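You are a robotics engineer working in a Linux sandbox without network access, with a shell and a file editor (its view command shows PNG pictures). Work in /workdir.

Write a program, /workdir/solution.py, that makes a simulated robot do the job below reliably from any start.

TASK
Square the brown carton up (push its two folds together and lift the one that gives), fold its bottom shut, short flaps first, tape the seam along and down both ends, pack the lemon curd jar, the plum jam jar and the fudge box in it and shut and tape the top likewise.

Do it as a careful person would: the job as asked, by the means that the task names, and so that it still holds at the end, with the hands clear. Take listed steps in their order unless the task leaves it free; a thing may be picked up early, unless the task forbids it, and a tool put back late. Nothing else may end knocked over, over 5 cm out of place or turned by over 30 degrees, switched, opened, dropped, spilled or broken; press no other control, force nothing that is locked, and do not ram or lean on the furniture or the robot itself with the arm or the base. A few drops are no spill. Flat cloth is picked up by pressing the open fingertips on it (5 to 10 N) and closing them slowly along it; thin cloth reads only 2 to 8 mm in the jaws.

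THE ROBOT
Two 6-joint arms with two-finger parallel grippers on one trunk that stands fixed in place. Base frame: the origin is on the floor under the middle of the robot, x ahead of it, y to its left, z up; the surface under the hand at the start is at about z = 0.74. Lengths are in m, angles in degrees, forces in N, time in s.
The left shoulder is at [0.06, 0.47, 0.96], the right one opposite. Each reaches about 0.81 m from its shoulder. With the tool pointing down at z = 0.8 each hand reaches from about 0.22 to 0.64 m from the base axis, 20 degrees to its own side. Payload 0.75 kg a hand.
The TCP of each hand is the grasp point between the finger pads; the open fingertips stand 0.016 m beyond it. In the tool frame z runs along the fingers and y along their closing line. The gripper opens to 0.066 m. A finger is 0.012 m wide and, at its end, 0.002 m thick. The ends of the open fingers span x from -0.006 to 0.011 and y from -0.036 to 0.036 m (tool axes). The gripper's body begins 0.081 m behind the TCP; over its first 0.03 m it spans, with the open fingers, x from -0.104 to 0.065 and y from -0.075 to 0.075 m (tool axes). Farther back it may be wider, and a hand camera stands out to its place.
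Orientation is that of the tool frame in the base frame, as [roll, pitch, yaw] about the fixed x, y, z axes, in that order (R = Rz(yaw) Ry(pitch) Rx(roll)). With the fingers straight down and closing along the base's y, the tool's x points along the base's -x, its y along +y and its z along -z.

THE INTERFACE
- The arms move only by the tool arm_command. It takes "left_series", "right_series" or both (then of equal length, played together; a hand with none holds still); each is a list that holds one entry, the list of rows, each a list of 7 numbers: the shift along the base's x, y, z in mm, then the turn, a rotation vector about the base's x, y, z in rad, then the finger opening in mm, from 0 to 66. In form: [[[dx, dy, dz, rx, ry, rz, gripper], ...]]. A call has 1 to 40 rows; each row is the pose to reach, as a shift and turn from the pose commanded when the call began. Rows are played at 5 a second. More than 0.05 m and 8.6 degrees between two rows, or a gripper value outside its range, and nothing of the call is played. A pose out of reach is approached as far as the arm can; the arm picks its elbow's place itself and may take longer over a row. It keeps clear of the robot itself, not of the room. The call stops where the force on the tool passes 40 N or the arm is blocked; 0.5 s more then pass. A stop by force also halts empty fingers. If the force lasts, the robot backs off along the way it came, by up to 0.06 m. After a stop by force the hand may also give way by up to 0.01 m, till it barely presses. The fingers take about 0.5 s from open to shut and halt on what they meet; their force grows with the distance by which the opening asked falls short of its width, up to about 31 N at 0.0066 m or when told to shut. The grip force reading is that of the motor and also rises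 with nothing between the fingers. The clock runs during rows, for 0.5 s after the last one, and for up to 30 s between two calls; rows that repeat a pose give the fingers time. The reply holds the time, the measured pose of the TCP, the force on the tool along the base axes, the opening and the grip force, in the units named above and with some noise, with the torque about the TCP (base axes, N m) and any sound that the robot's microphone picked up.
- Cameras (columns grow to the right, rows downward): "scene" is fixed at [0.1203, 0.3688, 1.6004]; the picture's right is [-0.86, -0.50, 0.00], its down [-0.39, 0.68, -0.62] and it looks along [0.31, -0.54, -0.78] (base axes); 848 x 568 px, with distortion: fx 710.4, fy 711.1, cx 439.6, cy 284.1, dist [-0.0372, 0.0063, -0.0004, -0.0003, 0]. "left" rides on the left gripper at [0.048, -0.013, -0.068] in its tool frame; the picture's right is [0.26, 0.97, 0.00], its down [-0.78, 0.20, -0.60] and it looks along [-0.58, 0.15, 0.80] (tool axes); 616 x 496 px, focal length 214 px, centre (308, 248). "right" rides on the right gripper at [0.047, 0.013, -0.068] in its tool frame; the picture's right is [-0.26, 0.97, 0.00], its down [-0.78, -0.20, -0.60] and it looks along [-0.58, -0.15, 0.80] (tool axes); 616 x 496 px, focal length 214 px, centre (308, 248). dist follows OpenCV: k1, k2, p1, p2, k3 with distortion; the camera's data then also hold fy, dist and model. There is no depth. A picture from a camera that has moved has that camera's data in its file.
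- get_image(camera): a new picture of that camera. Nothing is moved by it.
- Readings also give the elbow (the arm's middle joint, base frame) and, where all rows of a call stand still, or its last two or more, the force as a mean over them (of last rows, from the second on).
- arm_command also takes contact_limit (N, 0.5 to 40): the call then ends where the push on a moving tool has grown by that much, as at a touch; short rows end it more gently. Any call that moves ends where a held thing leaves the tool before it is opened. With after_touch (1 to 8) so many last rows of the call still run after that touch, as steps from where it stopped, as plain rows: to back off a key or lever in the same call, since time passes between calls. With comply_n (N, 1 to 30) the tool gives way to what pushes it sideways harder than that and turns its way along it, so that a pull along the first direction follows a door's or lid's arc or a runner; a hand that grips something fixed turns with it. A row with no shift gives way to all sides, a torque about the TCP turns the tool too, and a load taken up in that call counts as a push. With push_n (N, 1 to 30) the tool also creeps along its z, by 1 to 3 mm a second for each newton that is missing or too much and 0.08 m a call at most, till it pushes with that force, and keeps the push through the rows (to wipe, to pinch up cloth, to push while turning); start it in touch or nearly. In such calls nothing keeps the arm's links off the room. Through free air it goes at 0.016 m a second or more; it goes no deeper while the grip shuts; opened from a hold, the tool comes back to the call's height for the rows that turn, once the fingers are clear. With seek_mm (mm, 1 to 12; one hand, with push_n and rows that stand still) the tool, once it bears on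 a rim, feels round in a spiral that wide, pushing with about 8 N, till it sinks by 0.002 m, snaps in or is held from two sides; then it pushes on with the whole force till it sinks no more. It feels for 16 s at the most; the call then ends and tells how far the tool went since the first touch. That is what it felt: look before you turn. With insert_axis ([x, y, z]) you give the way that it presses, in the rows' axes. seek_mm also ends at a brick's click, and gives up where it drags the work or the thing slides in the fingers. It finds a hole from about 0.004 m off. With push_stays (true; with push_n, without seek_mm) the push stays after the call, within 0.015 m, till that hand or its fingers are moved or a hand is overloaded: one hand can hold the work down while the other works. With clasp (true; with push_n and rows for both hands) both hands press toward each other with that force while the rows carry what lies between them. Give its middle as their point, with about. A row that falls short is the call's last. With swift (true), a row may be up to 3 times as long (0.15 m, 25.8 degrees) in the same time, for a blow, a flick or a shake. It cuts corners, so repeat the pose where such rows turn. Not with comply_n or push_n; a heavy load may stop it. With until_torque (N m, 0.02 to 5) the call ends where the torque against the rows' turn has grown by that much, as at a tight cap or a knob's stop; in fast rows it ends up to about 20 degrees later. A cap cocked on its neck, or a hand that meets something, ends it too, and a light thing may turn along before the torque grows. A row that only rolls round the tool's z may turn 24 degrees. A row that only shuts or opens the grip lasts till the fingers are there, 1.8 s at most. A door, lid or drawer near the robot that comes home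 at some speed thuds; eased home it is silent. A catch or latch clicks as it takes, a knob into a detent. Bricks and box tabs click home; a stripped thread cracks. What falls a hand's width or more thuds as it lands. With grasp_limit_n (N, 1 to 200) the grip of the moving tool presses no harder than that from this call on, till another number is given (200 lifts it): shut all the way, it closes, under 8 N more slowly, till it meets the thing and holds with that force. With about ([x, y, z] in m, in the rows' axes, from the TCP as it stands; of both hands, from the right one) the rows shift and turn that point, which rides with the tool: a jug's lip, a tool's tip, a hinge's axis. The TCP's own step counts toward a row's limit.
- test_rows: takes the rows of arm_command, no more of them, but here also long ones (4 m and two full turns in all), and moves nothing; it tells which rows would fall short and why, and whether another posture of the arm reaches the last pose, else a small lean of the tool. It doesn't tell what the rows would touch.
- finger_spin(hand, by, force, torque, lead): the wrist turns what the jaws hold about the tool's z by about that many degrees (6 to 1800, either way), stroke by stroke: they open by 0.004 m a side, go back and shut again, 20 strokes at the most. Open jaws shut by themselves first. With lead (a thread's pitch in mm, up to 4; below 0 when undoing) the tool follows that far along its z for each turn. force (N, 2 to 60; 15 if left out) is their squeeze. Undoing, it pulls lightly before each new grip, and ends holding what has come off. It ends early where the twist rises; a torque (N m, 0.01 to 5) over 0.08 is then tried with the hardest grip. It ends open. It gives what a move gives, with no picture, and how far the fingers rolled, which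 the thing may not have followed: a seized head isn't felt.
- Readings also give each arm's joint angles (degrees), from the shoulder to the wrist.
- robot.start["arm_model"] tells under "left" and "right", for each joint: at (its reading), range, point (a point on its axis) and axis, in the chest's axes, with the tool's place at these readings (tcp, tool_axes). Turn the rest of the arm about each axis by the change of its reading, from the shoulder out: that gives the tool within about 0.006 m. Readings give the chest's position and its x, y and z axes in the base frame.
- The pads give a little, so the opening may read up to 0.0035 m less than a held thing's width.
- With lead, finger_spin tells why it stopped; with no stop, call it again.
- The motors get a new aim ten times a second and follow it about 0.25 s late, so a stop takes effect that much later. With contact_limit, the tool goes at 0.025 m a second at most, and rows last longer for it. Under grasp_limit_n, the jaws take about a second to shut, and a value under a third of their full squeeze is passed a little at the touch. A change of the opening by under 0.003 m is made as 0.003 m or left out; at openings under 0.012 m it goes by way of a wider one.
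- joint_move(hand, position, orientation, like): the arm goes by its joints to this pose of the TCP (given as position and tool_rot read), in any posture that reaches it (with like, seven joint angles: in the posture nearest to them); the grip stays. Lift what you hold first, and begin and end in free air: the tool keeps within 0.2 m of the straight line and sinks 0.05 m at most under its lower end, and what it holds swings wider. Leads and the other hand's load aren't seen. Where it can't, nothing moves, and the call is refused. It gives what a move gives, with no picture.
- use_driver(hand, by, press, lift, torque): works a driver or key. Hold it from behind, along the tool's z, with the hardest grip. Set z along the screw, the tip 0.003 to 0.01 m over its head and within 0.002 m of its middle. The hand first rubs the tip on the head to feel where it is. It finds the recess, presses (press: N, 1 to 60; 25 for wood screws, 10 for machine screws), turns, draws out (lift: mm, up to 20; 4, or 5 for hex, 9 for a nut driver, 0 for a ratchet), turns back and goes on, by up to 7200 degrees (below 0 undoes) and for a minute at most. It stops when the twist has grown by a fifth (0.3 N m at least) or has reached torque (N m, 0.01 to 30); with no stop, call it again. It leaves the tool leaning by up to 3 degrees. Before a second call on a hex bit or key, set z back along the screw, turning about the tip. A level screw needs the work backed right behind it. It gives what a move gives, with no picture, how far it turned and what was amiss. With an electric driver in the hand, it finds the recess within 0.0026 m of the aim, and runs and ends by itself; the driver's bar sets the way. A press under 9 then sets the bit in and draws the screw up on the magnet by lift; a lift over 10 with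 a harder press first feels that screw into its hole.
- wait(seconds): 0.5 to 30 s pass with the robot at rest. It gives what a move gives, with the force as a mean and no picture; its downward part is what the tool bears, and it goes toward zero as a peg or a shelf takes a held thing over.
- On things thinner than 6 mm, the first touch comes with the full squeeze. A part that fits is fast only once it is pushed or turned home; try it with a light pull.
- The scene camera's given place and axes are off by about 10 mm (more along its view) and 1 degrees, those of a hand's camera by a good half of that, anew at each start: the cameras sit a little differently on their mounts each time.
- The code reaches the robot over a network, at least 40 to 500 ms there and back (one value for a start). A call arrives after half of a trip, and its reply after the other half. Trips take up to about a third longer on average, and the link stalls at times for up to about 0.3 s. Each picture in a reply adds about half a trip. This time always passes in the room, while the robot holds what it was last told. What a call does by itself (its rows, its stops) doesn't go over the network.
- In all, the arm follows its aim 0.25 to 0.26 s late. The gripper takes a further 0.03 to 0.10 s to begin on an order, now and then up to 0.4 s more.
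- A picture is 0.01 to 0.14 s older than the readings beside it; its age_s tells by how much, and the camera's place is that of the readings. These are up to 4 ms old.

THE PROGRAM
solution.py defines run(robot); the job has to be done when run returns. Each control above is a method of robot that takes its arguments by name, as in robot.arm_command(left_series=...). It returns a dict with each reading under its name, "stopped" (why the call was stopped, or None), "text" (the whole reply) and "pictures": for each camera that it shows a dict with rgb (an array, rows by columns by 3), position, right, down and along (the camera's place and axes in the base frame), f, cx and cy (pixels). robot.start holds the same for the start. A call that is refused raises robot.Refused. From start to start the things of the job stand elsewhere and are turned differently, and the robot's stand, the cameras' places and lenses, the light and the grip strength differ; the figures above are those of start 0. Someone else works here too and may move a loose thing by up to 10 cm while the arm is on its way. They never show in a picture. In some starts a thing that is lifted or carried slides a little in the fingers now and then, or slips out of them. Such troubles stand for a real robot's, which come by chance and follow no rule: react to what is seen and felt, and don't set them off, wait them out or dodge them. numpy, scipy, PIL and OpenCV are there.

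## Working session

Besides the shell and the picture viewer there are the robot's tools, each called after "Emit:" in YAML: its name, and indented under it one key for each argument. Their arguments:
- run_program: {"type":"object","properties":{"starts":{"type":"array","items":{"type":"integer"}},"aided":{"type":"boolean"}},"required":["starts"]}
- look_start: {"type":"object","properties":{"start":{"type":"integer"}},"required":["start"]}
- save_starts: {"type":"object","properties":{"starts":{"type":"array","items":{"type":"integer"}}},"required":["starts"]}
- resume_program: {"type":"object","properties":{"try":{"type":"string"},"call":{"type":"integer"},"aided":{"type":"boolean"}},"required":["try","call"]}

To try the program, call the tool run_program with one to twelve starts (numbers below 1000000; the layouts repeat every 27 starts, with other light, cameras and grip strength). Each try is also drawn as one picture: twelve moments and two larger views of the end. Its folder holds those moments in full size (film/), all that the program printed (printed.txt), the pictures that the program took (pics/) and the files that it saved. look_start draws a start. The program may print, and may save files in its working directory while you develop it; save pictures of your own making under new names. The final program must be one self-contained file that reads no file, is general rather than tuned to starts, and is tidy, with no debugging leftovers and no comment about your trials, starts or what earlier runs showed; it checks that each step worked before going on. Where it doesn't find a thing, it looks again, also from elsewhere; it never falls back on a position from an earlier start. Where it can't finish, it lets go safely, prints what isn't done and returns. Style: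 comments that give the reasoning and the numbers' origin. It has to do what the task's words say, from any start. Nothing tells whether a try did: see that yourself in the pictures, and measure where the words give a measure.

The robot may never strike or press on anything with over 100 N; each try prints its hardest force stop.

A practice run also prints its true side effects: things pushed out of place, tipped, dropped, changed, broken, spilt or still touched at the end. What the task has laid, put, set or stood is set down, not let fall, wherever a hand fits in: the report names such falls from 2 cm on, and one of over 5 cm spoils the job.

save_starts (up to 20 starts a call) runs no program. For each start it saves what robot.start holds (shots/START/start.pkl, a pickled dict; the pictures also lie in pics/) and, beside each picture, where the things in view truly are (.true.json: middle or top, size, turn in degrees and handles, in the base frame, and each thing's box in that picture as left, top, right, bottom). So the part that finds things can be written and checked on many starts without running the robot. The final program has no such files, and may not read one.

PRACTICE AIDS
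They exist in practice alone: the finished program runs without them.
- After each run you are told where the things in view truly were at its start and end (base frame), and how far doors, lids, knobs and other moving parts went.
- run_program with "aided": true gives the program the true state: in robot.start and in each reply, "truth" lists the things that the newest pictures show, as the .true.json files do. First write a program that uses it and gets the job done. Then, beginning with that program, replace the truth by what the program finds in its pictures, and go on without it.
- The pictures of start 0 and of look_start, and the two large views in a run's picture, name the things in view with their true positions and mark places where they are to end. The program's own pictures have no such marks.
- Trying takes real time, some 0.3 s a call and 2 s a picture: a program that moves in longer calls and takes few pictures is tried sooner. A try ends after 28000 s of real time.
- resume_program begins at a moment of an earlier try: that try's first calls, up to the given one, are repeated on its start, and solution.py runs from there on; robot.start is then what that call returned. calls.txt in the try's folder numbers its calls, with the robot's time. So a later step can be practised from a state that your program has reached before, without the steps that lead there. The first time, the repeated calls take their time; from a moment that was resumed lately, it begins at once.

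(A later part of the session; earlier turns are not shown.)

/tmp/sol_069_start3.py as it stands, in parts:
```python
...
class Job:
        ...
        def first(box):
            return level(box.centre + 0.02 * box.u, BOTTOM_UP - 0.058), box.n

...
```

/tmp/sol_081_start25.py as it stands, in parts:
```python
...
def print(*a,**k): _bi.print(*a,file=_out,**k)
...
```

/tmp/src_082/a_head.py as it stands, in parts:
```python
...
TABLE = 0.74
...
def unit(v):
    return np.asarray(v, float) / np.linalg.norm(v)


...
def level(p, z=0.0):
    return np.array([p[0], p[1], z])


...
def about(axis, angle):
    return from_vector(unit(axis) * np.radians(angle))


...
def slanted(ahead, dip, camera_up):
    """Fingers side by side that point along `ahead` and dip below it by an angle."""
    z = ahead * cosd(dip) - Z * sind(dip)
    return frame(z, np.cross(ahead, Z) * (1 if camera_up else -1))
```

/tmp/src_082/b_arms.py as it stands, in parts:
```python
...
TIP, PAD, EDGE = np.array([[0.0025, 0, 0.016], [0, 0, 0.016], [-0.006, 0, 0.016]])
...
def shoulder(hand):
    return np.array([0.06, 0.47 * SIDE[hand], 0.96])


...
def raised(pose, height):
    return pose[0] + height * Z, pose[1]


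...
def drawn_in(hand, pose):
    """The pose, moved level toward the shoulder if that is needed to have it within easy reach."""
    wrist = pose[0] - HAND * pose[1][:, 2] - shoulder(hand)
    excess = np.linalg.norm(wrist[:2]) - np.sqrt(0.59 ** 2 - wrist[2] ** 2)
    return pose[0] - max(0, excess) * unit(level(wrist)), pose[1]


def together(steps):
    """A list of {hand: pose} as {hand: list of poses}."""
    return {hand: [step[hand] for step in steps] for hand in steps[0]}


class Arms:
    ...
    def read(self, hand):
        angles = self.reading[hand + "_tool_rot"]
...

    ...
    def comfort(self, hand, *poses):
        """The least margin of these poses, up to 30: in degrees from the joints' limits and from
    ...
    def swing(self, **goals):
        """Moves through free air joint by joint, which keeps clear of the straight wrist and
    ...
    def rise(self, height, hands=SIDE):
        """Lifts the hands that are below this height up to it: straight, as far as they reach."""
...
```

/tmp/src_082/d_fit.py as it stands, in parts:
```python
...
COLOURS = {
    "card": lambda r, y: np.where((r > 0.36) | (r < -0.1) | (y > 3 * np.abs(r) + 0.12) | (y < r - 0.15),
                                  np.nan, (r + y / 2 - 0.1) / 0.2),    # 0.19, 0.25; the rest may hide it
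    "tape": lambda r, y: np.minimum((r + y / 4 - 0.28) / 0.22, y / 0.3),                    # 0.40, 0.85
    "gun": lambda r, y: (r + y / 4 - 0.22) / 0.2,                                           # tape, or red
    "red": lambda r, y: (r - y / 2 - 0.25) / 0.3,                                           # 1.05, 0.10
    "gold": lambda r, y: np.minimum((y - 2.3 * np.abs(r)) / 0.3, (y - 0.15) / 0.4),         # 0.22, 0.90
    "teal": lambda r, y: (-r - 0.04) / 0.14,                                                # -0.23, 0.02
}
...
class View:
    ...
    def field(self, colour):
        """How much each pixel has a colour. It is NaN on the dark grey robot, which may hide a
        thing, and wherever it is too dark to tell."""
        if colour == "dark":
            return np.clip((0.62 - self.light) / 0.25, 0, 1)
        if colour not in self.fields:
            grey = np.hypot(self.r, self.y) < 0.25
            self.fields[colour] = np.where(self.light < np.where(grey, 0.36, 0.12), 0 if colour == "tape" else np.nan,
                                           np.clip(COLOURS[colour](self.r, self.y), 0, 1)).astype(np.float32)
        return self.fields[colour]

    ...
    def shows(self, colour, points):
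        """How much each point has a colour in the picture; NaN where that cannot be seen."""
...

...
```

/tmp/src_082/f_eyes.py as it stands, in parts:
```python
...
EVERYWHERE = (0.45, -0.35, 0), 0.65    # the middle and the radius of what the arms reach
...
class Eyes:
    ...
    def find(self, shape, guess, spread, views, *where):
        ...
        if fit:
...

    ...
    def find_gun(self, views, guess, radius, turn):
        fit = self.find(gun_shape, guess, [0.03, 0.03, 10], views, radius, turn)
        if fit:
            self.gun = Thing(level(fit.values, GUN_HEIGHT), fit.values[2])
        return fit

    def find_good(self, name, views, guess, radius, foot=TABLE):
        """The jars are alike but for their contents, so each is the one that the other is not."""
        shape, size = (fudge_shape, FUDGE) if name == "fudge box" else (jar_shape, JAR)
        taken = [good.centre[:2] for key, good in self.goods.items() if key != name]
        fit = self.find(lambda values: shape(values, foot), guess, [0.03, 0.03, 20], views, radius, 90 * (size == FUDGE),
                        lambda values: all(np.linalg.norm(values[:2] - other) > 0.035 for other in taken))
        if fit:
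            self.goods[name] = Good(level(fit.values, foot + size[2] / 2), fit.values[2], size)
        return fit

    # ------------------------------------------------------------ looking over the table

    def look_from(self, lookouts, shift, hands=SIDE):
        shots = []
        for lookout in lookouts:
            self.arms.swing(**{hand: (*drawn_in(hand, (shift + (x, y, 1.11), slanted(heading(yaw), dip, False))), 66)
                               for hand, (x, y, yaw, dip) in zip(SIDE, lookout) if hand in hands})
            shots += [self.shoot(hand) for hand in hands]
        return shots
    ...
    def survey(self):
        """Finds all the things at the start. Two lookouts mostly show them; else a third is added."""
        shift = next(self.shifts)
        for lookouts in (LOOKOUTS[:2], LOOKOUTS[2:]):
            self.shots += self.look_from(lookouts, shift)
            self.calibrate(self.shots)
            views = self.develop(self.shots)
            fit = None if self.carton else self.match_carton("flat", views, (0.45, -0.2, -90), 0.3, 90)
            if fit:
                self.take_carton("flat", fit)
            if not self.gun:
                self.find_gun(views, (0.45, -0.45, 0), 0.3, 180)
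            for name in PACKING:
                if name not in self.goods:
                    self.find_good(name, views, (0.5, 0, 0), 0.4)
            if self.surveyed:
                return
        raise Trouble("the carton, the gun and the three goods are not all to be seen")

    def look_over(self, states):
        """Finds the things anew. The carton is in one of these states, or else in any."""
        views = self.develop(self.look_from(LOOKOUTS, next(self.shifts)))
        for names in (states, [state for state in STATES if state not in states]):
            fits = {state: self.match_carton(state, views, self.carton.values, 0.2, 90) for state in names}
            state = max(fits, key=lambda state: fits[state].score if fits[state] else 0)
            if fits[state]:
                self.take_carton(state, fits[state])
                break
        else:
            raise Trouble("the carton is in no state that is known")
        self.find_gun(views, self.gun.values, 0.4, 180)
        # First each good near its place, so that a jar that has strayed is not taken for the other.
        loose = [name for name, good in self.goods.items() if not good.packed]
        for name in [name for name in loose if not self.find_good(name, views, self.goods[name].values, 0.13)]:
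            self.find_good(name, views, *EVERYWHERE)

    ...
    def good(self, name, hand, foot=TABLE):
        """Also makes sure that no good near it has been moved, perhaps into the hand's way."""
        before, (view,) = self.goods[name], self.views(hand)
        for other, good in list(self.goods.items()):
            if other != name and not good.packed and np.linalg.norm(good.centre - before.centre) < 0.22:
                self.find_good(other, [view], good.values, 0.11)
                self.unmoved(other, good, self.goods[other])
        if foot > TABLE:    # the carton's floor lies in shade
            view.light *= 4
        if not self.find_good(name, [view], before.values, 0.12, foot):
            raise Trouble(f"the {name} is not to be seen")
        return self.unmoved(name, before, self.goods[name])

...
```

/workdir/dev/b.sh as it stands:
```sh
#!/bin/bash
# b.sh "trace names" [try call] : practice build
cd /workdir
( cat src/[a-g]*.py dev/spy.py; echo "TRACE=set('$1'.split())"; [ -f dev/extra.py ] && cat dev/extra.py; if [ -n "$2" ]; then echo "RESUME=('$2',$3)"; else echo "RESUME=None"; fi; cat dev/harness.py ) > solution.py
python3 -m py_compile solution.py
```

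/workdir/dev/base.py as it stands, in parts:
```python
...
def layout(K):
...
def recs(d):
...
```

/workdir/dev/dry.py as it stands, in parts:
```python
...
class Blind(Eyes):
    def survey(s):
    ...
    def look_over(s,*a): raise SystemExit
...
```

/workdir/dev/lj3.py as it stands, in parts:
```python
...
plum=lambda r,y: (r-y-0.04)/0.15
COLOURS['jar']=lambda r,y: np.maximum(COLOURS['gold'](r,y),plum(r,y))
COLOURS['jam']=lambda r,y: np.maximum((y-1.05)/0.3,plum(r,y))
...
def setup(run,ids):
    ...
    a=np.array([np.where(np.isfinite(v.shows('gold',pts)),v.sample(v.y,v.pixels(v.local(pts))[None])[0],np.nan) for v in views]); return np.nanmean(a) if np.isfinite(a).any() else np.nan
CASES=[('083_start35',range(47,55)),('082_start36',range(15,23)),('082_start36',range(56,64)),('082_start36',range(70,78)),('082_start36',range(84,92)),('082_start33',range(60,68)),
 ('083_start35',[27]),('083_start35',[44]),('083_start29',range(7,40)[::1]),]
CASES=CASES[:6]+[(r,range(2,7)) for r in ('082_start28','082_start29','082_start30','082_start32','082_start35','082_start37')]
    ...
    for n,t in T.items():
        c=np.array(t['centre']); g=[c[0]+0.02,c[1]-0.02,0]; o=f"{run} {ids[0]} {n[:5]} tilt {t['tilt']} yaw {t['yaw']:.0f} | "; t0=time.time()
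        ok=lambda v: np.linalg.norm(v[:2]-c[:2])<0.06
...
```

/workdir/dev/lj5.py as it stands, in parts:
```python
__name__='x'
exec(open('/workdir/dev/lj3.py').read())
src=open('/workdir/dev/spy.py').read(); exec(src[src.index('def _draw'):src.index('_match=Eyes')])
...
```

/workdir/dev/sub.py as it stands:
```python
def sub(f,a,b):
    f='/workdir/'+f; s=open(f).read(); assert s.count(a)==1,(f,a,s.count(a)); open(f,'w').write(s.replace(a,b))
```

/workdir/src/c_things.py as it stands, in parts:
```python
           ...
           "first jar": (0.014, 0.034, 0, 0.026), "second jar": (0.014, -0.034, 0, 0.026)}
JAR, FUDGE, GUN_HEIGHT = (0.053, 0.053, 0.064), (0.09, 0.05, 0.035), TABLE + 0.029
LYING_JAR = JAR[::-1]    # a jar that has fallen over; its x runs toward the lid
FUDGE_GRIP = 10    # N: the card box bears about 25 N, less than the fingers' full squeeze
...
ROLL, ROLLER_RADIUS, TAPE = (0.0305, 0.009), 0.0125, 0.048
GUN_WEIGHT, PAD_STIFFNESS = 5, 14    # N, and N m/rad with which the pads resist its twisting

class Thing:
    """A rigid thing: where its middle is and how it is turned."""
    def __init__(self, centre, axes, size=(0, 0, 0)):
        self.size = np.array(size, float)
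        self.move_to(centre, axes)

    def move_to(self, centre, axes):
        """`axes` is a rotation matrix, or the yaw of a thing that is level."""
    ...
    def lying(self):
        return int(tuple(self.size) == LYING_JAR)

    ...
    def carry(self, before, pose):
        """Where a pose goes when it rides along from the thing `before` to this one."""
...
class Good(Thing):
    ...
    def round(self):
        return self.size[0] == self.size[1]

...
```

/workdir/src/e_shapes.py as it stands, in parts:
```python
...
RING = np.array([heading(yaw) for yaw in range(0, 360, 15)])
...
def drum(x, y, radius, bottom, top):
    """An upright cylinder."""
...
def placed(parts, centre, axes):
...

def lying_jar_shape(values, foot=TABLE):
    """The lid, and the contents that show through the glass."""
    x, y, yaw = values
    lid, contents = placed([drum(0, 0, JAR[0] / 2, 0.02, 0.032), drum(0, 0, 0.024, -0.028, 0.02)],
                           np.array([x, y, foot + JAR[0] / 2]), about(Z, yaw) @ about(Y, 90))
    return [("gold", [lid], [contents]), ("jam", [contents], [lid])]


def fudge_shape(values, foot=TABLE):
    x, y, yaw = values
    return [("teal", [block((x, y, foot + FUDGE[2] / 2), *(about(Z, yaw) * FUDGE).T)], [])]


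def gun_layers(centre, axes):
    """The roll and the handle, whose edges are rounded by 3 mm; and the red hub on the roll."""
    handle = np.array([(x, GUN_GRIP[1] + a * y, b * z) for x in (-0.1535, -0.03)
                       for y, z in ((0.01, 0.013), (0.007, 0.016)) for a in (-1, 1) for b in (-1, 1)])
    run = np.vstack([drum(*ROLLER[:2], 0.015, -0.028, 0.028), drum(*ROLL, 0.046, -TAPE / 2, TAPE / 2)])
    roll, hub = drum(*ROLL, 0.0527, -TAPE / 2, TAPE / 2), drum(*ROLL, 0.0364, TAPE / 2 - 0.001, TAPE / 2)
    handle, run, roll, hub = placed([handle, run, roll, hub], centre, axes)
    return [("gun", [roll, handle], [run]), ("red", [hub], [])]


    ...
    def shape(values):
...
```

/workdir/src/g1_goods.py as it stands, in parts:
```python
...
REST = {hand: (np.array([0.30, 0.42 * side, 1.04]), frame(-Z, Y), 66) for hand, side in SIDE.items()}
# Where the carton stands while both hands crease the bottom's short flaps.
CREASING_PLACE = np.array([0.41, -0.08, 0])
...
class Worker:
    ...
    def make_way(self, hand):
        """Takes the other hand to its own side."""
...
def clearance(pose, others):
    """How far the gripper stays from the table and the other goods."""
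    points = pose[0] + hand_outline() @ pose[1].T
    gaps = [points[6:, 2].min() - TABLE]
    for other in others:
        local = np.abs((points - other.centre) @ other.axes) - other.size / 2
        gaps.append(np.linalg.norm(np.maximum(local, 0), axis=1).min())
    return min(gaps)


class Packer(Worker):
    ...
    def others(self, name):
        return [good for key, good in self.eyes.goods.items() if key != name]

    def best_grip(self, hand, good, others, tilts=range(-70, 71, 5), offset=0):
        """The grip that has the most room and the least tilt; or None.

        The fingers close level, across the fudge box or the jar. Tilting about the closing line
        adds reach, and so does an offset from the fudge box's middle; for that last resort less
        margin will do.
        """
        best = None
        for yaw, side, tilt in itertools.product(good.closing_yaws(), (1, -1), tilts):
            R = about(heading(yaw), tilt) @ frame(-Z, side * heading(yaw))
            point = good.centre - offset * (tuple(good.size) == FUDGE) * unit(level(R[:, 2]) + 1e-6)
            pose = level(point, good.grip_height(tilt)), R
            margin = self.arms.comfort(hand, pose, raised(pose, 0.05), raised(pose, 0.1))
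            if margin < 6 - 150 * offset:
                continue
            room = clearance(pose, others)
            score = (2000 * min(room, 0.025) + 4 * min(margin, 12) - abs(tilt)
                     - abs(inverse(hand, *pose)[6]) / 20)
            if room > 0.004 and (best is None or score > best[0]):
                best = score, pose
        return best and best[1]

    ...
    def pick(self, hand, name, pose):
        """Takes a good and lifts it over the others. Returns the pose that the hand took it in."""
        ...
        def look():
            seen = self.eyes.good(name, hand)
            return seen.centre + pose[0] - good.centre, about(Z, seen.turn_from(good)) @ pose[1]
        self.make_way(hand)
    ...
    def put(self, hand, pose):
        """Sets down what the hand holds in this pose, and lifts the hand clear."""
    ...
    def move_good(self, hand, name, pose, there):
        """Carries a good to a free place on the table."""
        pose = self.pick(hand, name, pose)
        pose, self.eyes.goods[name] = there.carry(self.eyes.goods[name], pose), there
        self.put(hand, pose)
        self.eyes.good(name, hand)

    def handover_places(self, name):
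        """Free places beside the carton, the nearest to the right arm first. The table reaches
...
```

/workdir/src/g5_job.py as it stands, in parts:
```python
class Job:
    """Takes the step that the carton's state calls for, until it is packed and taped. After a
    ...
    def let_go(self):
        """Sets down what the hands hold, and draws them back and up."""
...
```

View /workdir/v/m1.png

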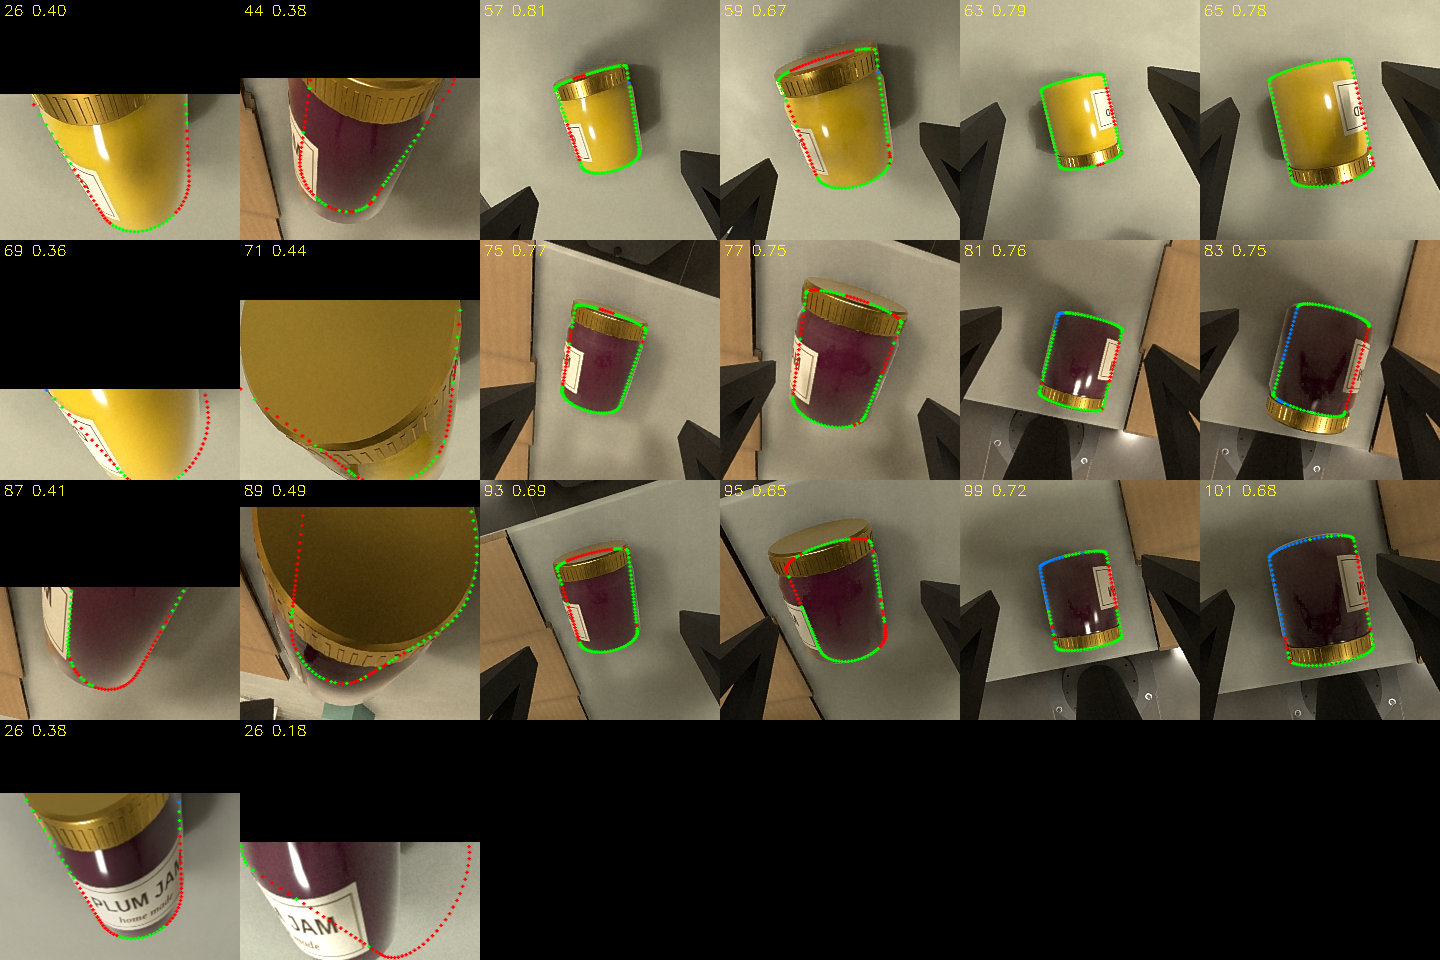

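```bash
cd /workdir; mv dev/extra.py dev/extra_lay.py; grep -n "allowed\|find_good\|\.find(" src/*.py dev/spy.py dev/dry*.py | cut -c1-170; cat > /tmp/ed.py <<'E'
exec(open('dev/sub.py').read())
sub('src/d_fit.py','''    "teal": lambda''','''    "jar": lambda r, y: np.maximum(COLOURS["gold"](r, y), (r - y - 0.04) / 0.15),           # gold, or 1.07, -0.67
    "teal": lambda''')
sub('src/d_fit.py','''        if colour == "dark":
''','''        if colour == "light":
            return self.light
        if colour == "dark":
''')
s=open('src/e_shapes.py').read(); a=s.index('def lying_jar_shape'); b=s.index('def fudge_shape')
s=s[:a]+'''def lying_jar_shape(values, foot=TABLE):
    """The lid and the contents together. Their colour fades 1 mm inside the glass."""
    x, y, yaw = values
    jar = drum(0, 0, JAR[0] / 2 - 0.001, 0.001 - JAR[2] / 2, JAR[2] / 2 - 0.001)
    return [("jar", placed([jar], np.array([x, y, foot + JAR[0] / 2]), about(Z, yaw) @ about(Y, 90)), [])]


'''+s[b:]
s=s.replace('''def gun_layers''','''SHAPES = {FUDGE: fudge_shape, JAR: jar_shape, LYING_JAR: lying_jar_shape}


def gun_layers''',1)
open('src/e_shapes.py','w').write(s)
s=open('src/f_eyes.py').read(); a=s.index('    def find_good('); b=s.index('    # ------------------------------------------------------------ looking over')
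s=s[:a]+'''    def find_good(self, name, size, views, guess, radius, foot=TABLE):
        """The jars are alike but for their contents, so each is the one that the other is not."""
        taken = [good.centre[:2] for key, good in self.goods.items() if key != name]
        fit = self.find(lambda values: SHAPES[size](values, foot), guess, [0.03, 0.03, 20], views, radius, 90 * (size != JAR),
                        lambda values: all(np.linalg.norm(values[:2] - other) > 0.04 for other in taken))
        if fit:
            self.goods[name] = good = Good(level(fit.values, foot + size[2] / 2), fit.values[2], size)
            if good.lying:
                # The lid is more golden than plum jam, and darker than lemon curd.
                ridge = good.centre + np.array([about(good.u, angle) @ Z for angle in range(-40, 41, 5)]) * JAR[0] / 2
                ahead, behind = (np.nansum([view.shows("gold", points) / (view.shows("light", points) + 0.1) for view in fit.views])
                                 for points in (ridge + 0.026 * good.u, ridge - 0.026 * good.u))
                good.move_to(good.centre, good.yaw + 180 * (behind > ahead))
        return fit

    def find_dropped(self, name, views, guess, radius):
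        """Finds a good that may have been dropped. A jar that lies has much the same outline as a
        lid, but at most 0.65 of its top is plain gold, against 0.94 or more."""
        fit = self.find_good(name, SIZES[name], views, guess, radius)
        if SIZES[name] == FUDGE:
            return fit
        gold = np.array([view.shows("gold", level(fit.values, TABLE + JAR[2]) + 0.012 * RING) for view in fit.views] if fit else [])
        if np.nansum(gold) > 0.8 * np.isfinite(gold).sum():
            return fit
        return self.find_good(name, LYING_JAR, views, guess, radius) or fit

'''+s[b:]
open('src/f_eyes.py','w').write(s)
sub('src/f_eyes.py','self.find_good(name, views, (0.5, 0, 0), 0.4)','self.find_good(name, SIZES[name], views, (0.5, 0, 0), 0.4)')
sub('src/f_eyes.py','if not self.find_good(name, views, self.goods[name].values, 0.13)]','if not self.find_dropped(name, views, self.goods[name].values, 0.13)]')
sub('src/f_eyes.py','self.find_good(name, views, *EVERYWHERE)','self.find_dropped(name, views, *EVERYWHERE)')
sub('src/f_eyes.py','self.find_good(other, [view], good.values, 0.11)','self.find_good(other, good.size, [view], good.values, 0.11)')
sub('src/f_eyes.py','self.find_good(name, [view], before.values, 0.12, foot)','self.find_good(name, before.size, [view], before.values, 0.12, foot)')
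sub('src/f_eyes.py','Thing(level(fit.values, GUN_HEIGHT), fit.values[2])','Thing(level(fit.values, GUN_HEIGHT), fit.values[2], GUN)')
sub('src/c_things.py','self.size = np.array(size, float)','self.size = size')
sub('src/c_things.py','int(tuple(self.size) == LYING_JAR)','self.size == LYING_JAR')
sub('src/c_things.py','''JAR, FUDGE, GUN_HEIGHT = (0.053, 0.053, 0.064), (0.09, 0.05, 0.035), TABLE + 0.029
''','''JAR, FUDGE, GUN = (0.053, 0.053, 0.064), (0.09, 0.05, 0.035), (0.307, 0.125, 0.058)
SIZES = {"fudge box": FUDGE, "first jar": JAR, "second jar": JAR}
''')
sub('src/c_things.py','''GUN_WEIGHT, PAD''','''GUN_HEIGHT = TABLE + GUN[2] / 2
GUN_WEIGHT, PAD''')
sub('src/c_things.py','return self.size[0] == self.size[1]','return self.size == JAR')
sub('src/g1_goods.py','- other.size / 2','- np.array(other.size) / 2')
sub('src/g1_goods.py','(tuple(good.size) == FUDGE)','(good.size == FUDGE)')
sub('src/g1_goods.py','''        return [good for key, good in self.eyes.goods.items() if key != name]''','''        return [good for key, good in self.eyes.goods.items() if key != name] + [self.eyes.gun]''')
sub('src/g1_goods.py','"""How far the gripper stays from the table and the other goods."""','"""How far the gripper stays from the table and the other things."""')
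sub('src/g1_goods.py','''            seen = self.eyes.good(name, hand)
            return''','''            seen = good if good.lying else self.eyes.good(name, hand)
            return''')
sub('src/g1_goods.py','''        pose = self.pick(hand, name, pose)
        pose, self''','''        planned = self.eyes.goods[name]
        if planned.lying:
            # From the grip the camera would look along the jar, so it is seen from above first.
            above = planned.centre + 0.12 * Z, slanted(unit(level(planned.centre - shoulder(hand))), 90, False)
            self.make_way(hand)
            self.arms.swing(**{hand: (*drawn_in(hand, above), 66)})
            seen = self.eyes.good(name, hand)
            if seen.u @ planned.u < 0:    # its lid is at the other end, which calls for another plan
                return
            pose = seen.carry(planned, pose)
        pose = self.pick(hand, name, pose)
        pose, self''')
E
python3 /tmp/ed.py; grep -n "\.size\|eyes.gun\b\|eyes.gun =" src/g[2-5]*.py | cut -c1-160; cat dev/dry_patch.py | head -50; python3 -c "
import json
print([t for t in json.load(open('shots/0/pics/000_scene.true.json'))['things'] if 'gun' in t['name']])"
```

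```text
src/f_eyes.py:73:    def match(shape, guess, spread, views, radius=0, turn=0, allowed=lambda values: True):
src/f_eyes.py:79:                if allowed(fit.values) and fit.score > (best.score if best else MATCH):
src/f_eyes.py:108:        fit = self.find(gun_shape, guess, [0.03, 0.03, 10], views, radius, turn)
src/f_eyes.py:113:    def find_good(self, name, views, guess, radius, foot=TABLE):
src/f_eyes.py:117:        fit = self.find(lambda values: shape(values, foot), guess, [0.03, 0.03, 20], views, radius, 90 * (size == FUDGE),
src/f_eyes.py:151:                    self.find_good(name, views, (0.5, 0, 0), 0.4)
src/f_eyes.py:170:        for name in [name for name in loose if not self.find_good(name, views, self.goods[name].values, 0.13)]:
src/f_eyes.py:171:            self.find_good(name, views, *EVERYWHERE)
src/f_eyes.py:202:                self.find_good(other, [view], good.values, 0.11)
src/f_eyes.py:206:        if not self.find_good(name, [view], before.values, 0.12, foot):
dev/spy.py:61:    tag='carton' if 'match_carton' in fn else 'good' if 'find_good' in fn else 'gun' if 'find_gun' in fn else fn[0]
src/g2_former.py:32:        goal = Thing((0.40, max(-0.11, eyes.gun.centre[1] + 0.4), 0), -90)
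src/g4_taper.py:36:        arms.swing(right=(*self.over_gun(self.gun_pose(eyes.gun, *self.gun_way(eyes.gun)), 0.15), 56))
src/g4_taper.py:38:        arms.swing(right=raised(self.gun_pose(eyes.gun, *way), 0.04))
src/g4_taper.py:48:        if not self.home or np.linalg.norm(eyes.gun.centre - self.home.centre) > 0.035:
src/g4_taper.py:49:            self.home = eyes.gun
src/g4_taper.py:68:        eyes.gun = self.home
import re as _re
_src=open('/workdir/src/g2_former.py').read().replace('< span - 0.006','< span + 1').replace('abs(span() - half) > 0.01','False').replace('half = span()','pass').replace('> left[2] + 0.00','> left[2] + 9.00')
exec(compile(_src,'former','exec'))
_mg=Packer.move_good
def _mg2(s,hand,name,pose,there):
    g=s.eyes.goods[name]; off=np.linalg.norm(level(pose[0]-g.centre))
    if off>0.005 or 'v' in os.environ.get('DRY',''): print(f'<{K} {hand} {name} off {off:.3f} tilt {np.degrees(np.arccos(-pose[1][2,2])):.0f} to {there.centre[:2]}>')
    _mg(s,hand,name,pose,there)
import os
Packer.move_good=_mg2
_dr=Former.drag
def _dr2(s,spots,goal):
    print(''.join(h[0] for h in spots),end=' '); _dr(s,spots,goal)
Former.drag=_dr2
_roll=Taper.roll
def _roll2(s,along,height,lean,push=0.0,press=0.0):
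    _roll(s,along,height,lean,push,press); s.lead=0
    return np.array([along,0,height-(0.01 if along<-0.115 and press else 0)])
Taper.roll=_roll2
if os.environ.get('TB'):
    import traceback
    _ti=Trouble.__init__
    def _ti2(s,*a):
        Exception.__init__(s,*a)
        st=traceback.extract_stack()
        if not any(f.name in('comfort','arm_command') for f in st): print([f'{f.name}:{f.lineno}' for f in st[-9:-1]])
    Trouble.__init__=_ti2
[]
```

```bash
cd /workdir; cat > dev/lj6.py <<'E'
__name__='x'
exec(open('/workdir/dev/lj3.py').read().replace("COLOURS['jar']=","_="))
for run,ids in CASES+[('083_start35',[k]) for k in (57,63,75,81,93,99)]+[('082_start36',[k]) for k in (66,80,94,136)]:
    E,V,T=setup(run,ids); E.learn=lambda f:None; o=f'{run} {ids[0]} '
    for n,t in T.items():
        c=np.array(t['centre']); E.goods={k:Good(u['centre'],0,JAR) for k,u in T.items() if k!=n}; t0=time.time()
        if len(ids)==1:
            if t['tilt']<60 or np.linalg.norm(c-V[0].pose[0])>0.16: continue
            f=E.find_good('first jar',LYING_JAR,V,[c[0]+0.008,c[1]-0.008,t['yaw']+100],0.12)
        else: f=E.find_dropped('first jar',V,[c[0]+0.05,c[1]-0.04,30],0.13)
        g=E.goods.get('first jar')
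        o+=f"| {n[:4]} tilt {t['tilt']} {t['yaw']:.0f} "+(f"{'LY' if g.lying else 'up'} s{f.score:.2f} d{np.round(1000*(g.centre-c)[:2])} yaw {g.yaw:.0f} {time.time()-t0:.0f}s " if f else 'NO ')
    print(o,flush=True)
E
python3 dev/lj6.py; for r in 083_start29 083_start36 083_start30; do tail -12 runs/$r/out.txt | cut -c1-200; done
```

```text
083_start35 47 | lemo tilt 90 -179 LY s0.84 d[ 2. -5.] yaw 90 0s | plum tilt 90 -91 LY s0.84 d[0. 3.] yaw 179 1s 
082_start36 15 | lemo tilt 0 -19 up s0.90 d[10. -4.] yaw 30 0s | plum tilt 0 -75 up s0.92 d[15. -9.] yaw 30 0s 
082_start36 56 | lemo tilt 90 -102 LY s0.87 d[13. -7.] yaw -12 0s | plum tilt 0 149 up s0.90 d[ -1. -10.] yaw 30 0s 
082_start36 70 | lemo tilt 90 -102 LY s0.89 d[13. -6.] yaw -13 1s | plum tilt 0 149 up s0.91 d[-2. -9.] yaw 30 0s 
082_start36 84 | lemo tilt 90 -102 LY s0.69 d[31. -4.] yaw 165 1s | plum tilt 0 149 up s0.91 d[ -1. -10.] yaw 30 0s 
082_start33 60 | lemo tilt 0 60 up s0.94 d[16. -7.] yaw 30 0s | plum tilt 0 135 up s0.90 d[ 6. -5.] yaw 30 0s 
082_start28 2 | lemo tilt 0 56 up s0.85 d[  7. -10.] yaw 30 0s | plum tilt 0 -2 up s0.89 d[ 17. -16.] yaw 30 0s 
082_start29 2 | lemo tilt 0 -86 up s0.91 d[7. 8.] yaw 30 0s | plum tilt 0 -6 up s0.84 d[16. -1.] yaw 30 0s 
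082_start30 2 | lemo tilt 0 -82 up s0.85 d[15. 11.] yaw 30 0s | plum tilt 0 -117 up s0.90 d[17. 12.] yaw 30 0s 
082_start32 2 | lemo tilt 0 63 up s0.91 d[ 9. 14.] yaw 30 0s | plum tilt 0 133 up s0.91 d[20.  7.] yaw 30 0s 
082_start35 2 | lemo tilt 0 -168 up s0.88 d[ 1. -2.] yaw 30 0s | plum tilt 0 180 up s0.90 d[ 3. -0.] yaw 30 0s 
082_start37 2 | lemo tilt 0 -110 up s0.93 d[17.  6.] yaw 30 0s | plum tilt 0 36 up s0.87 d[12.  4.] yaw 30 1s 
083_start35 57 | lemo tilt 90 -179 LY s0.81 d[-4. -2.] yaw 90 0s 
083_start35 63 | lemo tilt 90 -179 LY s0.79 d[-5.  1.] yaw 90 0s 
083_start35 75 | plum tilt 90 -91 LY s0.78 d[-2. -2.] yaw 178 0s 
083_start35 81 | plum tilt 90 -91 LY s0.77 d[-6. -7.] yaw 179 0s 
083_start35 93 | plum tilt 90 -91 LY s0.70 d[ 2. -4.] yaw 178 0s 
083_start35 99 | plum tilt 90 -91 LY s0.72 d[-5. -4.] yaw 178 0s 
082_start36 66 | lemo tilt 90 -102 LY s0.77 d[11. -8.] yaw -18 0s 
082_start36 80 | lemo tilt 90 -102 LY s0.81 d[13. -7.] yaw -16 0s 
082_start36 94 | lemo tilt 90 -102 LY s0.82 d[12. -6.] yaw -17 0s 
082_start36 136 | lemo tilt 90 -102 LY s0.81 d[ 8. -9.] yaw -16 0s 
    ~~~~~~~^^^^^^^^^^^^^^^^^^^^^^^^^^^^^^^^^^^
  File "solution.py", line 258, in go
    self.play({hand: way[first:first + 40] for hand, way in rows.items()})
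    ~~~~~~~~~^^^^^^^^^^^^^^^^^^^^^^^^^^^^^^^^^^^^^^^^^^^^^^^^^^^^^^^^^^^^^
  File "solution.py", line 2047, in _traced
    try: _play(s,rows,**kw)
         ~~~~~^^^^^^^^^^^^^
  File "solution.py", line 280, in play
    raise Trouble(stop or "a pose was out of reach")
<run_path>.Trouble: a pose was out of reach

END {} 46.3 {'left': array([-0.988, -0.986,  0.   ,  0.223,  2.333,  1.009,  0.974]), 'right': array([ 0.214, -0.701,  0.   ,  0.431, -0.101, -1.883, -3.246])}
  File "solution.py", line 1117, in pick
    grip = look()
  File "solution.py", line 1113, in look
    seen = self.eyes.good(name, hand)
  File "solution.py", line 964, in good
    return self.unmoved(name, before, self.goods[name])
           ~~~~~~~~~~~~^^^^^^^^^^^^^^^^^^^^^^^^^^^^^^^^
  File "solution.py", line 938, in unmoved
    raise Trouble(f"the {name} is not where it was")
<run_path>.Trouble: the second jar is not where it was

END {} 46.0 {'left': array([ 0.821, -0.669,  0.   , -0.683, -0.176, -1.233, -1.597]), 'right': array([ 0.724, -0.587,  0.   ,  0.669, -4.987, -0.025, -0.323])}
  File "solution.py", line 1121, in pick
    grip = look()
  File "solution.py", line 1113, in look
    seen = self.eyes.good(name, hand)
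  File "solution.py", line 964, in good
    return self.unmoved(name, before, self.goods[name])
           ~~~~~~~~~~~~^^^^^^^^^^^^^^^^^^^^^^^^^^^^^^^^
  File "solution.py", line 938, in unmoved
    raise Trouble(f"the {name} is not where it was")
<run_path>.Trouble: the first jar is not where it was

END {} 14.6 {'left': array([-0.843, -1.531,  0.   ,  0.631,  0.312,  1.528, -4.075]), 'right': array([-2.879, -0.539,  0.   ,  0.117, 10.016, -3.044, -1.334])}
```

```bash
cd /workdir; grep -n "Thing(\|Good(" dev/dry.py dev/mock*.py dev/truth_eyes.py | cut -c1-200; time python3 dev/dry.py all | grep -v "is taped" | cut -c1-200 | tail -32
```

```text
dev/dry.py:33:        for n,t in zip(PACKING,('fudge box','lemon curd jar','plum jam jar')): s.goods[n]=Good(D[t]['centre'],D[t]['yaw'],D[t]['size'])
dev/dry.py:34:        t=D.get('red tape gun',{'centre':[0.5,-0.6,0.769],'yaw':0}); s.gun=Thing(t['centre'],t['yaw'])
dev/truth_eyes.py:51:            t=_T(s.old,n); s.goods[n]=Good(t['centre'],t['yaw'],t['size'])
dev/truth_eyes.py:52:        t=_T(s.old,'red tape gun'); s.gun=Thing(t['centre'],t['yaw'])
dev/truth_eyes.py:57:        g=Good(t['centre'],s.goods[name].yaw+Good(t['centre'],t['yaw'],t['size']).turn_from(s.goods[name]),t['size'])
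7 710; Trouble: no hand can take the fudge box
8 FAILED 
10 730; Trouble: no hand can take the second jar
11 FAILED 
13 730; Trouble: no hand can take the second jar
14 FAILED 
15 735; Trouble: no hand can take the second jar
16 FAILED 
17 718; Trouble: no hand can take the second jar
18 FAILED 
18 102; Trouble: no hand can take the second jar
19 FAILED 
26 756; 
r pick:1146<move_good:1197 q2 [(6, 4)]
r pick:1151<move_good:1197 q2 [(6, 4)]
l pick:1146<move_good:1197 q2 [(26, 3)]
l pick:1151<move_good:1197 q2 [(26, 3)]
real	0m52.219s
user	0m52.035s
sys	0m0.237s
```

```bash
cd /workdir; sed -i "s/Good(D\[t\]\['centre'\],D\[t\]\['yaw'\],D\[t\]\['size'\])/Good(D[t]['centre'],D[t]['yaw'],SIZES[n])/; s/s.gun=Thing(t\['centre'\],t\['yaw'\])/s.gun=Thing(t['centre'],t['yaw'],GUN)/" dev/dry.py; python3 dev/dry.py all | grep -v "is taped" | cut -c1-200 | tail -12; grep -n "TROUBLE" runs/083_start29/out.txt; python3 - <<'E'
exec(open('/workdir/dev/base.py').read())
R=recs('083_start29')
for nm,kw,r in R[-3:]:
    print(nm,{k:np.shape(v) for k,v in kw.items()}); print(r['text'][:700]); print(r['left_joint angles'],r['right_joint angles'])
E
```

```text
7 705; <8 right fudge box off 0.030 tilt 45 to [ 0.36 -0.8 ]>
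25 666; <26 left fudge box off 0.015 tilt 40 to [0.33  0.108]>
26 745; 
r pick:1146<move_good:1197 q2 [(8, 4)]
r pick:1151<move_good:1197 q2 [(8, 4)]
l pick:1146<move_good:1197 q2 [(26, 5)]
l pick:1151<move_good:1197 q2 [(26, 5)]
15:[29] TROUBLE in ['pick'] 1118 a pose was out of reach
arm_command {'left_series': (1, 25, 7)}
time: 44.8
left_position: [0.327, 0.0708, 0.8667]
left_tool_rot: [-175.5, -43.7, -5.0]
left_wrist_force: [-1.9, 5.5, 2.5]
left_moment: [0.14, 0.01, 0.22]
left_gripper_width: 0.0659
left_finger_force: 0.1
left_joint angles: [72.3, 27.1, 0.0, 102.0, -56.7, 52.8, -74.1]
left_elbow: [0.118, 0.2891, 1.2]
right_position: [0.4161, -0.8296, 0.8537]
right_tool_rot: [-180.0, 47.1, 86.3]
right_wrist_force: [1.2, 0.4, -4.0]
right_moment: [-0.02, -0.09, 0.11]
right_gripper_width: 0.0659
right_finger_force: 0.0
right_joint angles: [-30.3, 29.8, 0.0, 102.3, -66.3, 45.6, 111.6]
right_elbow: [0.2331, -0.5709, 1.191]
left joints allow a turn about the tool's z of: [100.0, -250.0]
chest position: [-0.0001, -0.
[72.3, 27.1, 0.0, 102.0, -56.7, 52.8, -74.1] [-30.3, 29.8, 0.0, 102.3, -66.3, 45.6, 111.6]
get_image {'camera': ()}
takenTraceback (most recent call last):
  File "<stdin>", line 4, in <module>
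KeyError: 'left_joint angles'
```

```bash
cd /workdir; python3 - <<'E'
exec(open('/workdir/dev/base.py').read())
R=recs('083_start29')
nm,kw,r=R[-1]; print(r['text'][-600:]); print(r['left_joint angles'],r['left_position'],r['left_tool_rot'])
print(np.array(kw['left_series'][0]))
E
grep -v "^ " runs/083_start29/out.txt | tail -8 | cut -c1-200
```

```text
 of reach, approached as far as the arm can: row 3 (row 3: the arm would meet the robot's body; short by 0.02 m and 0.0 degrees)
right_position: [0.4163, -0.8297, 0.8542]
right_tool_rot: [179.9, 47.1, 86.2]
right_wrist_force: [1.4, -1.1, -3.7]
right_moment: [0.01, -0.07, 0.1]
right_gripper_width: 0.0659
right_finger_force: 0.1
right_joint angles: [-30.3, 29.7, 0.0, 102.3, -66.3, 45.6, 111.6]
right_elbow: [0.2331, -0.5709, 1.191]
left joints allow a turn about the tool's z of: [100.0, 0.0]
chest position: [-0.0001, -0.0001, 0.9598]
chest axes: [[1.0, 0.0, 0.0], [0.0, 1.0, 0.0], [0.0, 0.0, 1.0]]
[72.3, 32.0, 0.0, 101.9, -60.4, 49.9, -69.5] [0.3284, 0.0664, 0.8311] [-175.2, -43.7, -6.2]
[[  1.29   -1.681 -18.636  -0.001  -0.003  -0.003  66.   ]
 [  2.581  -3.362 -37.271  -0.002  -0.006  -0.007  66.   ]
 [  3.871  -5.043 -55.907  -0.003  -0.01   -0.01   66.   ]]
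LAID first jar right [ 0.42  -0.825  0.   ] 90 45
[28] look good fudge box l s0.89 u5 [  0.429   0.111 -54.27 ] d[4 7] 2 tilt 0 z 0.757
[28] look good second jar l s0.86 u0 [0.338 0.07  0.   ] d[5 3] 0 tilt 0 z 0.772
[29] TROUBLE in ['pick'] 1118 a pose was out of reach
Traceback (most recent call last):
<run_path>.Trouble: a pose was out of reach

END {} 46.3 {'left': array([-0.988, -0.986,  0.   ,  0.223,  2.333,  1.009,  0.974]), 'right': array([ 0.214, -0.701,  0.   ,  0.431, -0.101, -1.883, -3.246])}
```

```bash
cd /workdir; cat > /tmp/ed.py <<'E'
exec(open('dev/sub.py').read())
sub('src/g1_goods.py','''    for other in others:
        local''','''    for other in others + [PLATFORM]:
        local''')
sub('src/g1_goods.py','from the table and the other things.','from the table, the platform and the other things.')
sub('src/g1_goods.py','''# Where the carton stands while''','''# What the arms stand on, with the 0.01 m that the robot keeps clear of it.
PLATFORM = Thing((0, 0, 0.42), 0, (0.38, 1.2, 0.84))
# Where the carton stands while''')
E
python3 /tmp/ed.py; python3 dev/dry.py all | grep -v "is taped" | cut -c1-200 | tail -12
cat > dev/extra.py <<'E'
# practice only: lay the jars on their sides, then let the program recover
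def _lay(J,name,places,yaws):
    P,E=J.packer,J.eyes; good=E.goods[name]; others=P.others(name)
    for hand in ('right','left'):
      for place in places[hand]:
        if any(np.linalg.norm(level(o.centre)-place)<0.1 for o in others): continue
        for yaw in yaws:
          there=Good(level(place,TABLE+0.0265),yaw,LYING_JAR)
          for tilt in (45,35,55):
            goal=P.best_grip(hand,there,others,[tilt])
            if not goal: continue
            for y in range(0,360,15):
                g=Good(good.centre,y,JAR); pose=g.carry(there,goal)
                if J.arms.comfort(hand,pose,raised(pose,0.05),raised(pose,0.1))>8 and clearance(pose,others)>0.01:
                    E.goods[name]=g; pose=P.pick(hand,name,pose); g=Good(E.goods[name].centre,y,JAR)
                    E.goods[name]=there; P.put(hand,there.carry(g,pose)); print('LAID',name,hand,place,yaw,tilt)
                    E.goods[name]=Good(level(place,0.772),0,JAR); return
    print('cannot lay',name)
_w=Job.work
def _work(J):
    E,A,P=J.eyes,J.arms,J.packer; E.survey()
    rng=np.random.default_rng(int(abs(E.gun.centre[0])*1e5))
    for name in ('first jar','second jar'):
        b=E.gun.centre[1]-0.2
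        for _ in range(2):
          try:
            _lay(J,name,{'right':[np.array([0.42,b-0.03,0])] if name[0]=='f' else [],'left':[level(E.goods[name].centre)]+P.handover_places(name)},rng.permutation(np.arange(0,360,30))); break
          except Trouble as e: print('lay trouble',e); J.let_go(); E.look_over(['flat'])
    A.rise(1.03)
    def stop(): print('CLEARED'); raise SystemExit
    E.look_for_gun=stop
    _w(J)
Job.work=_work
E
bash dev/b.sh "none"
```

```text
7 705; <8 right fudge box off 0.030 tilt 45 to [ 0.36 -0.8 ]>
25 666; <26 left fudge box off 0.015 tilt 40 to [0.33  0.108]>
26 745; 
r pick:1148<move_good:1199 q2 [(8, 4)]
r pick:1153<move_good:1199 q2 [(8, 4)]
l pick:1148<move_good:1199 q2 [(26, 5)]
l pick:1153<move_good:1199 q2 [(26, 5)]
```

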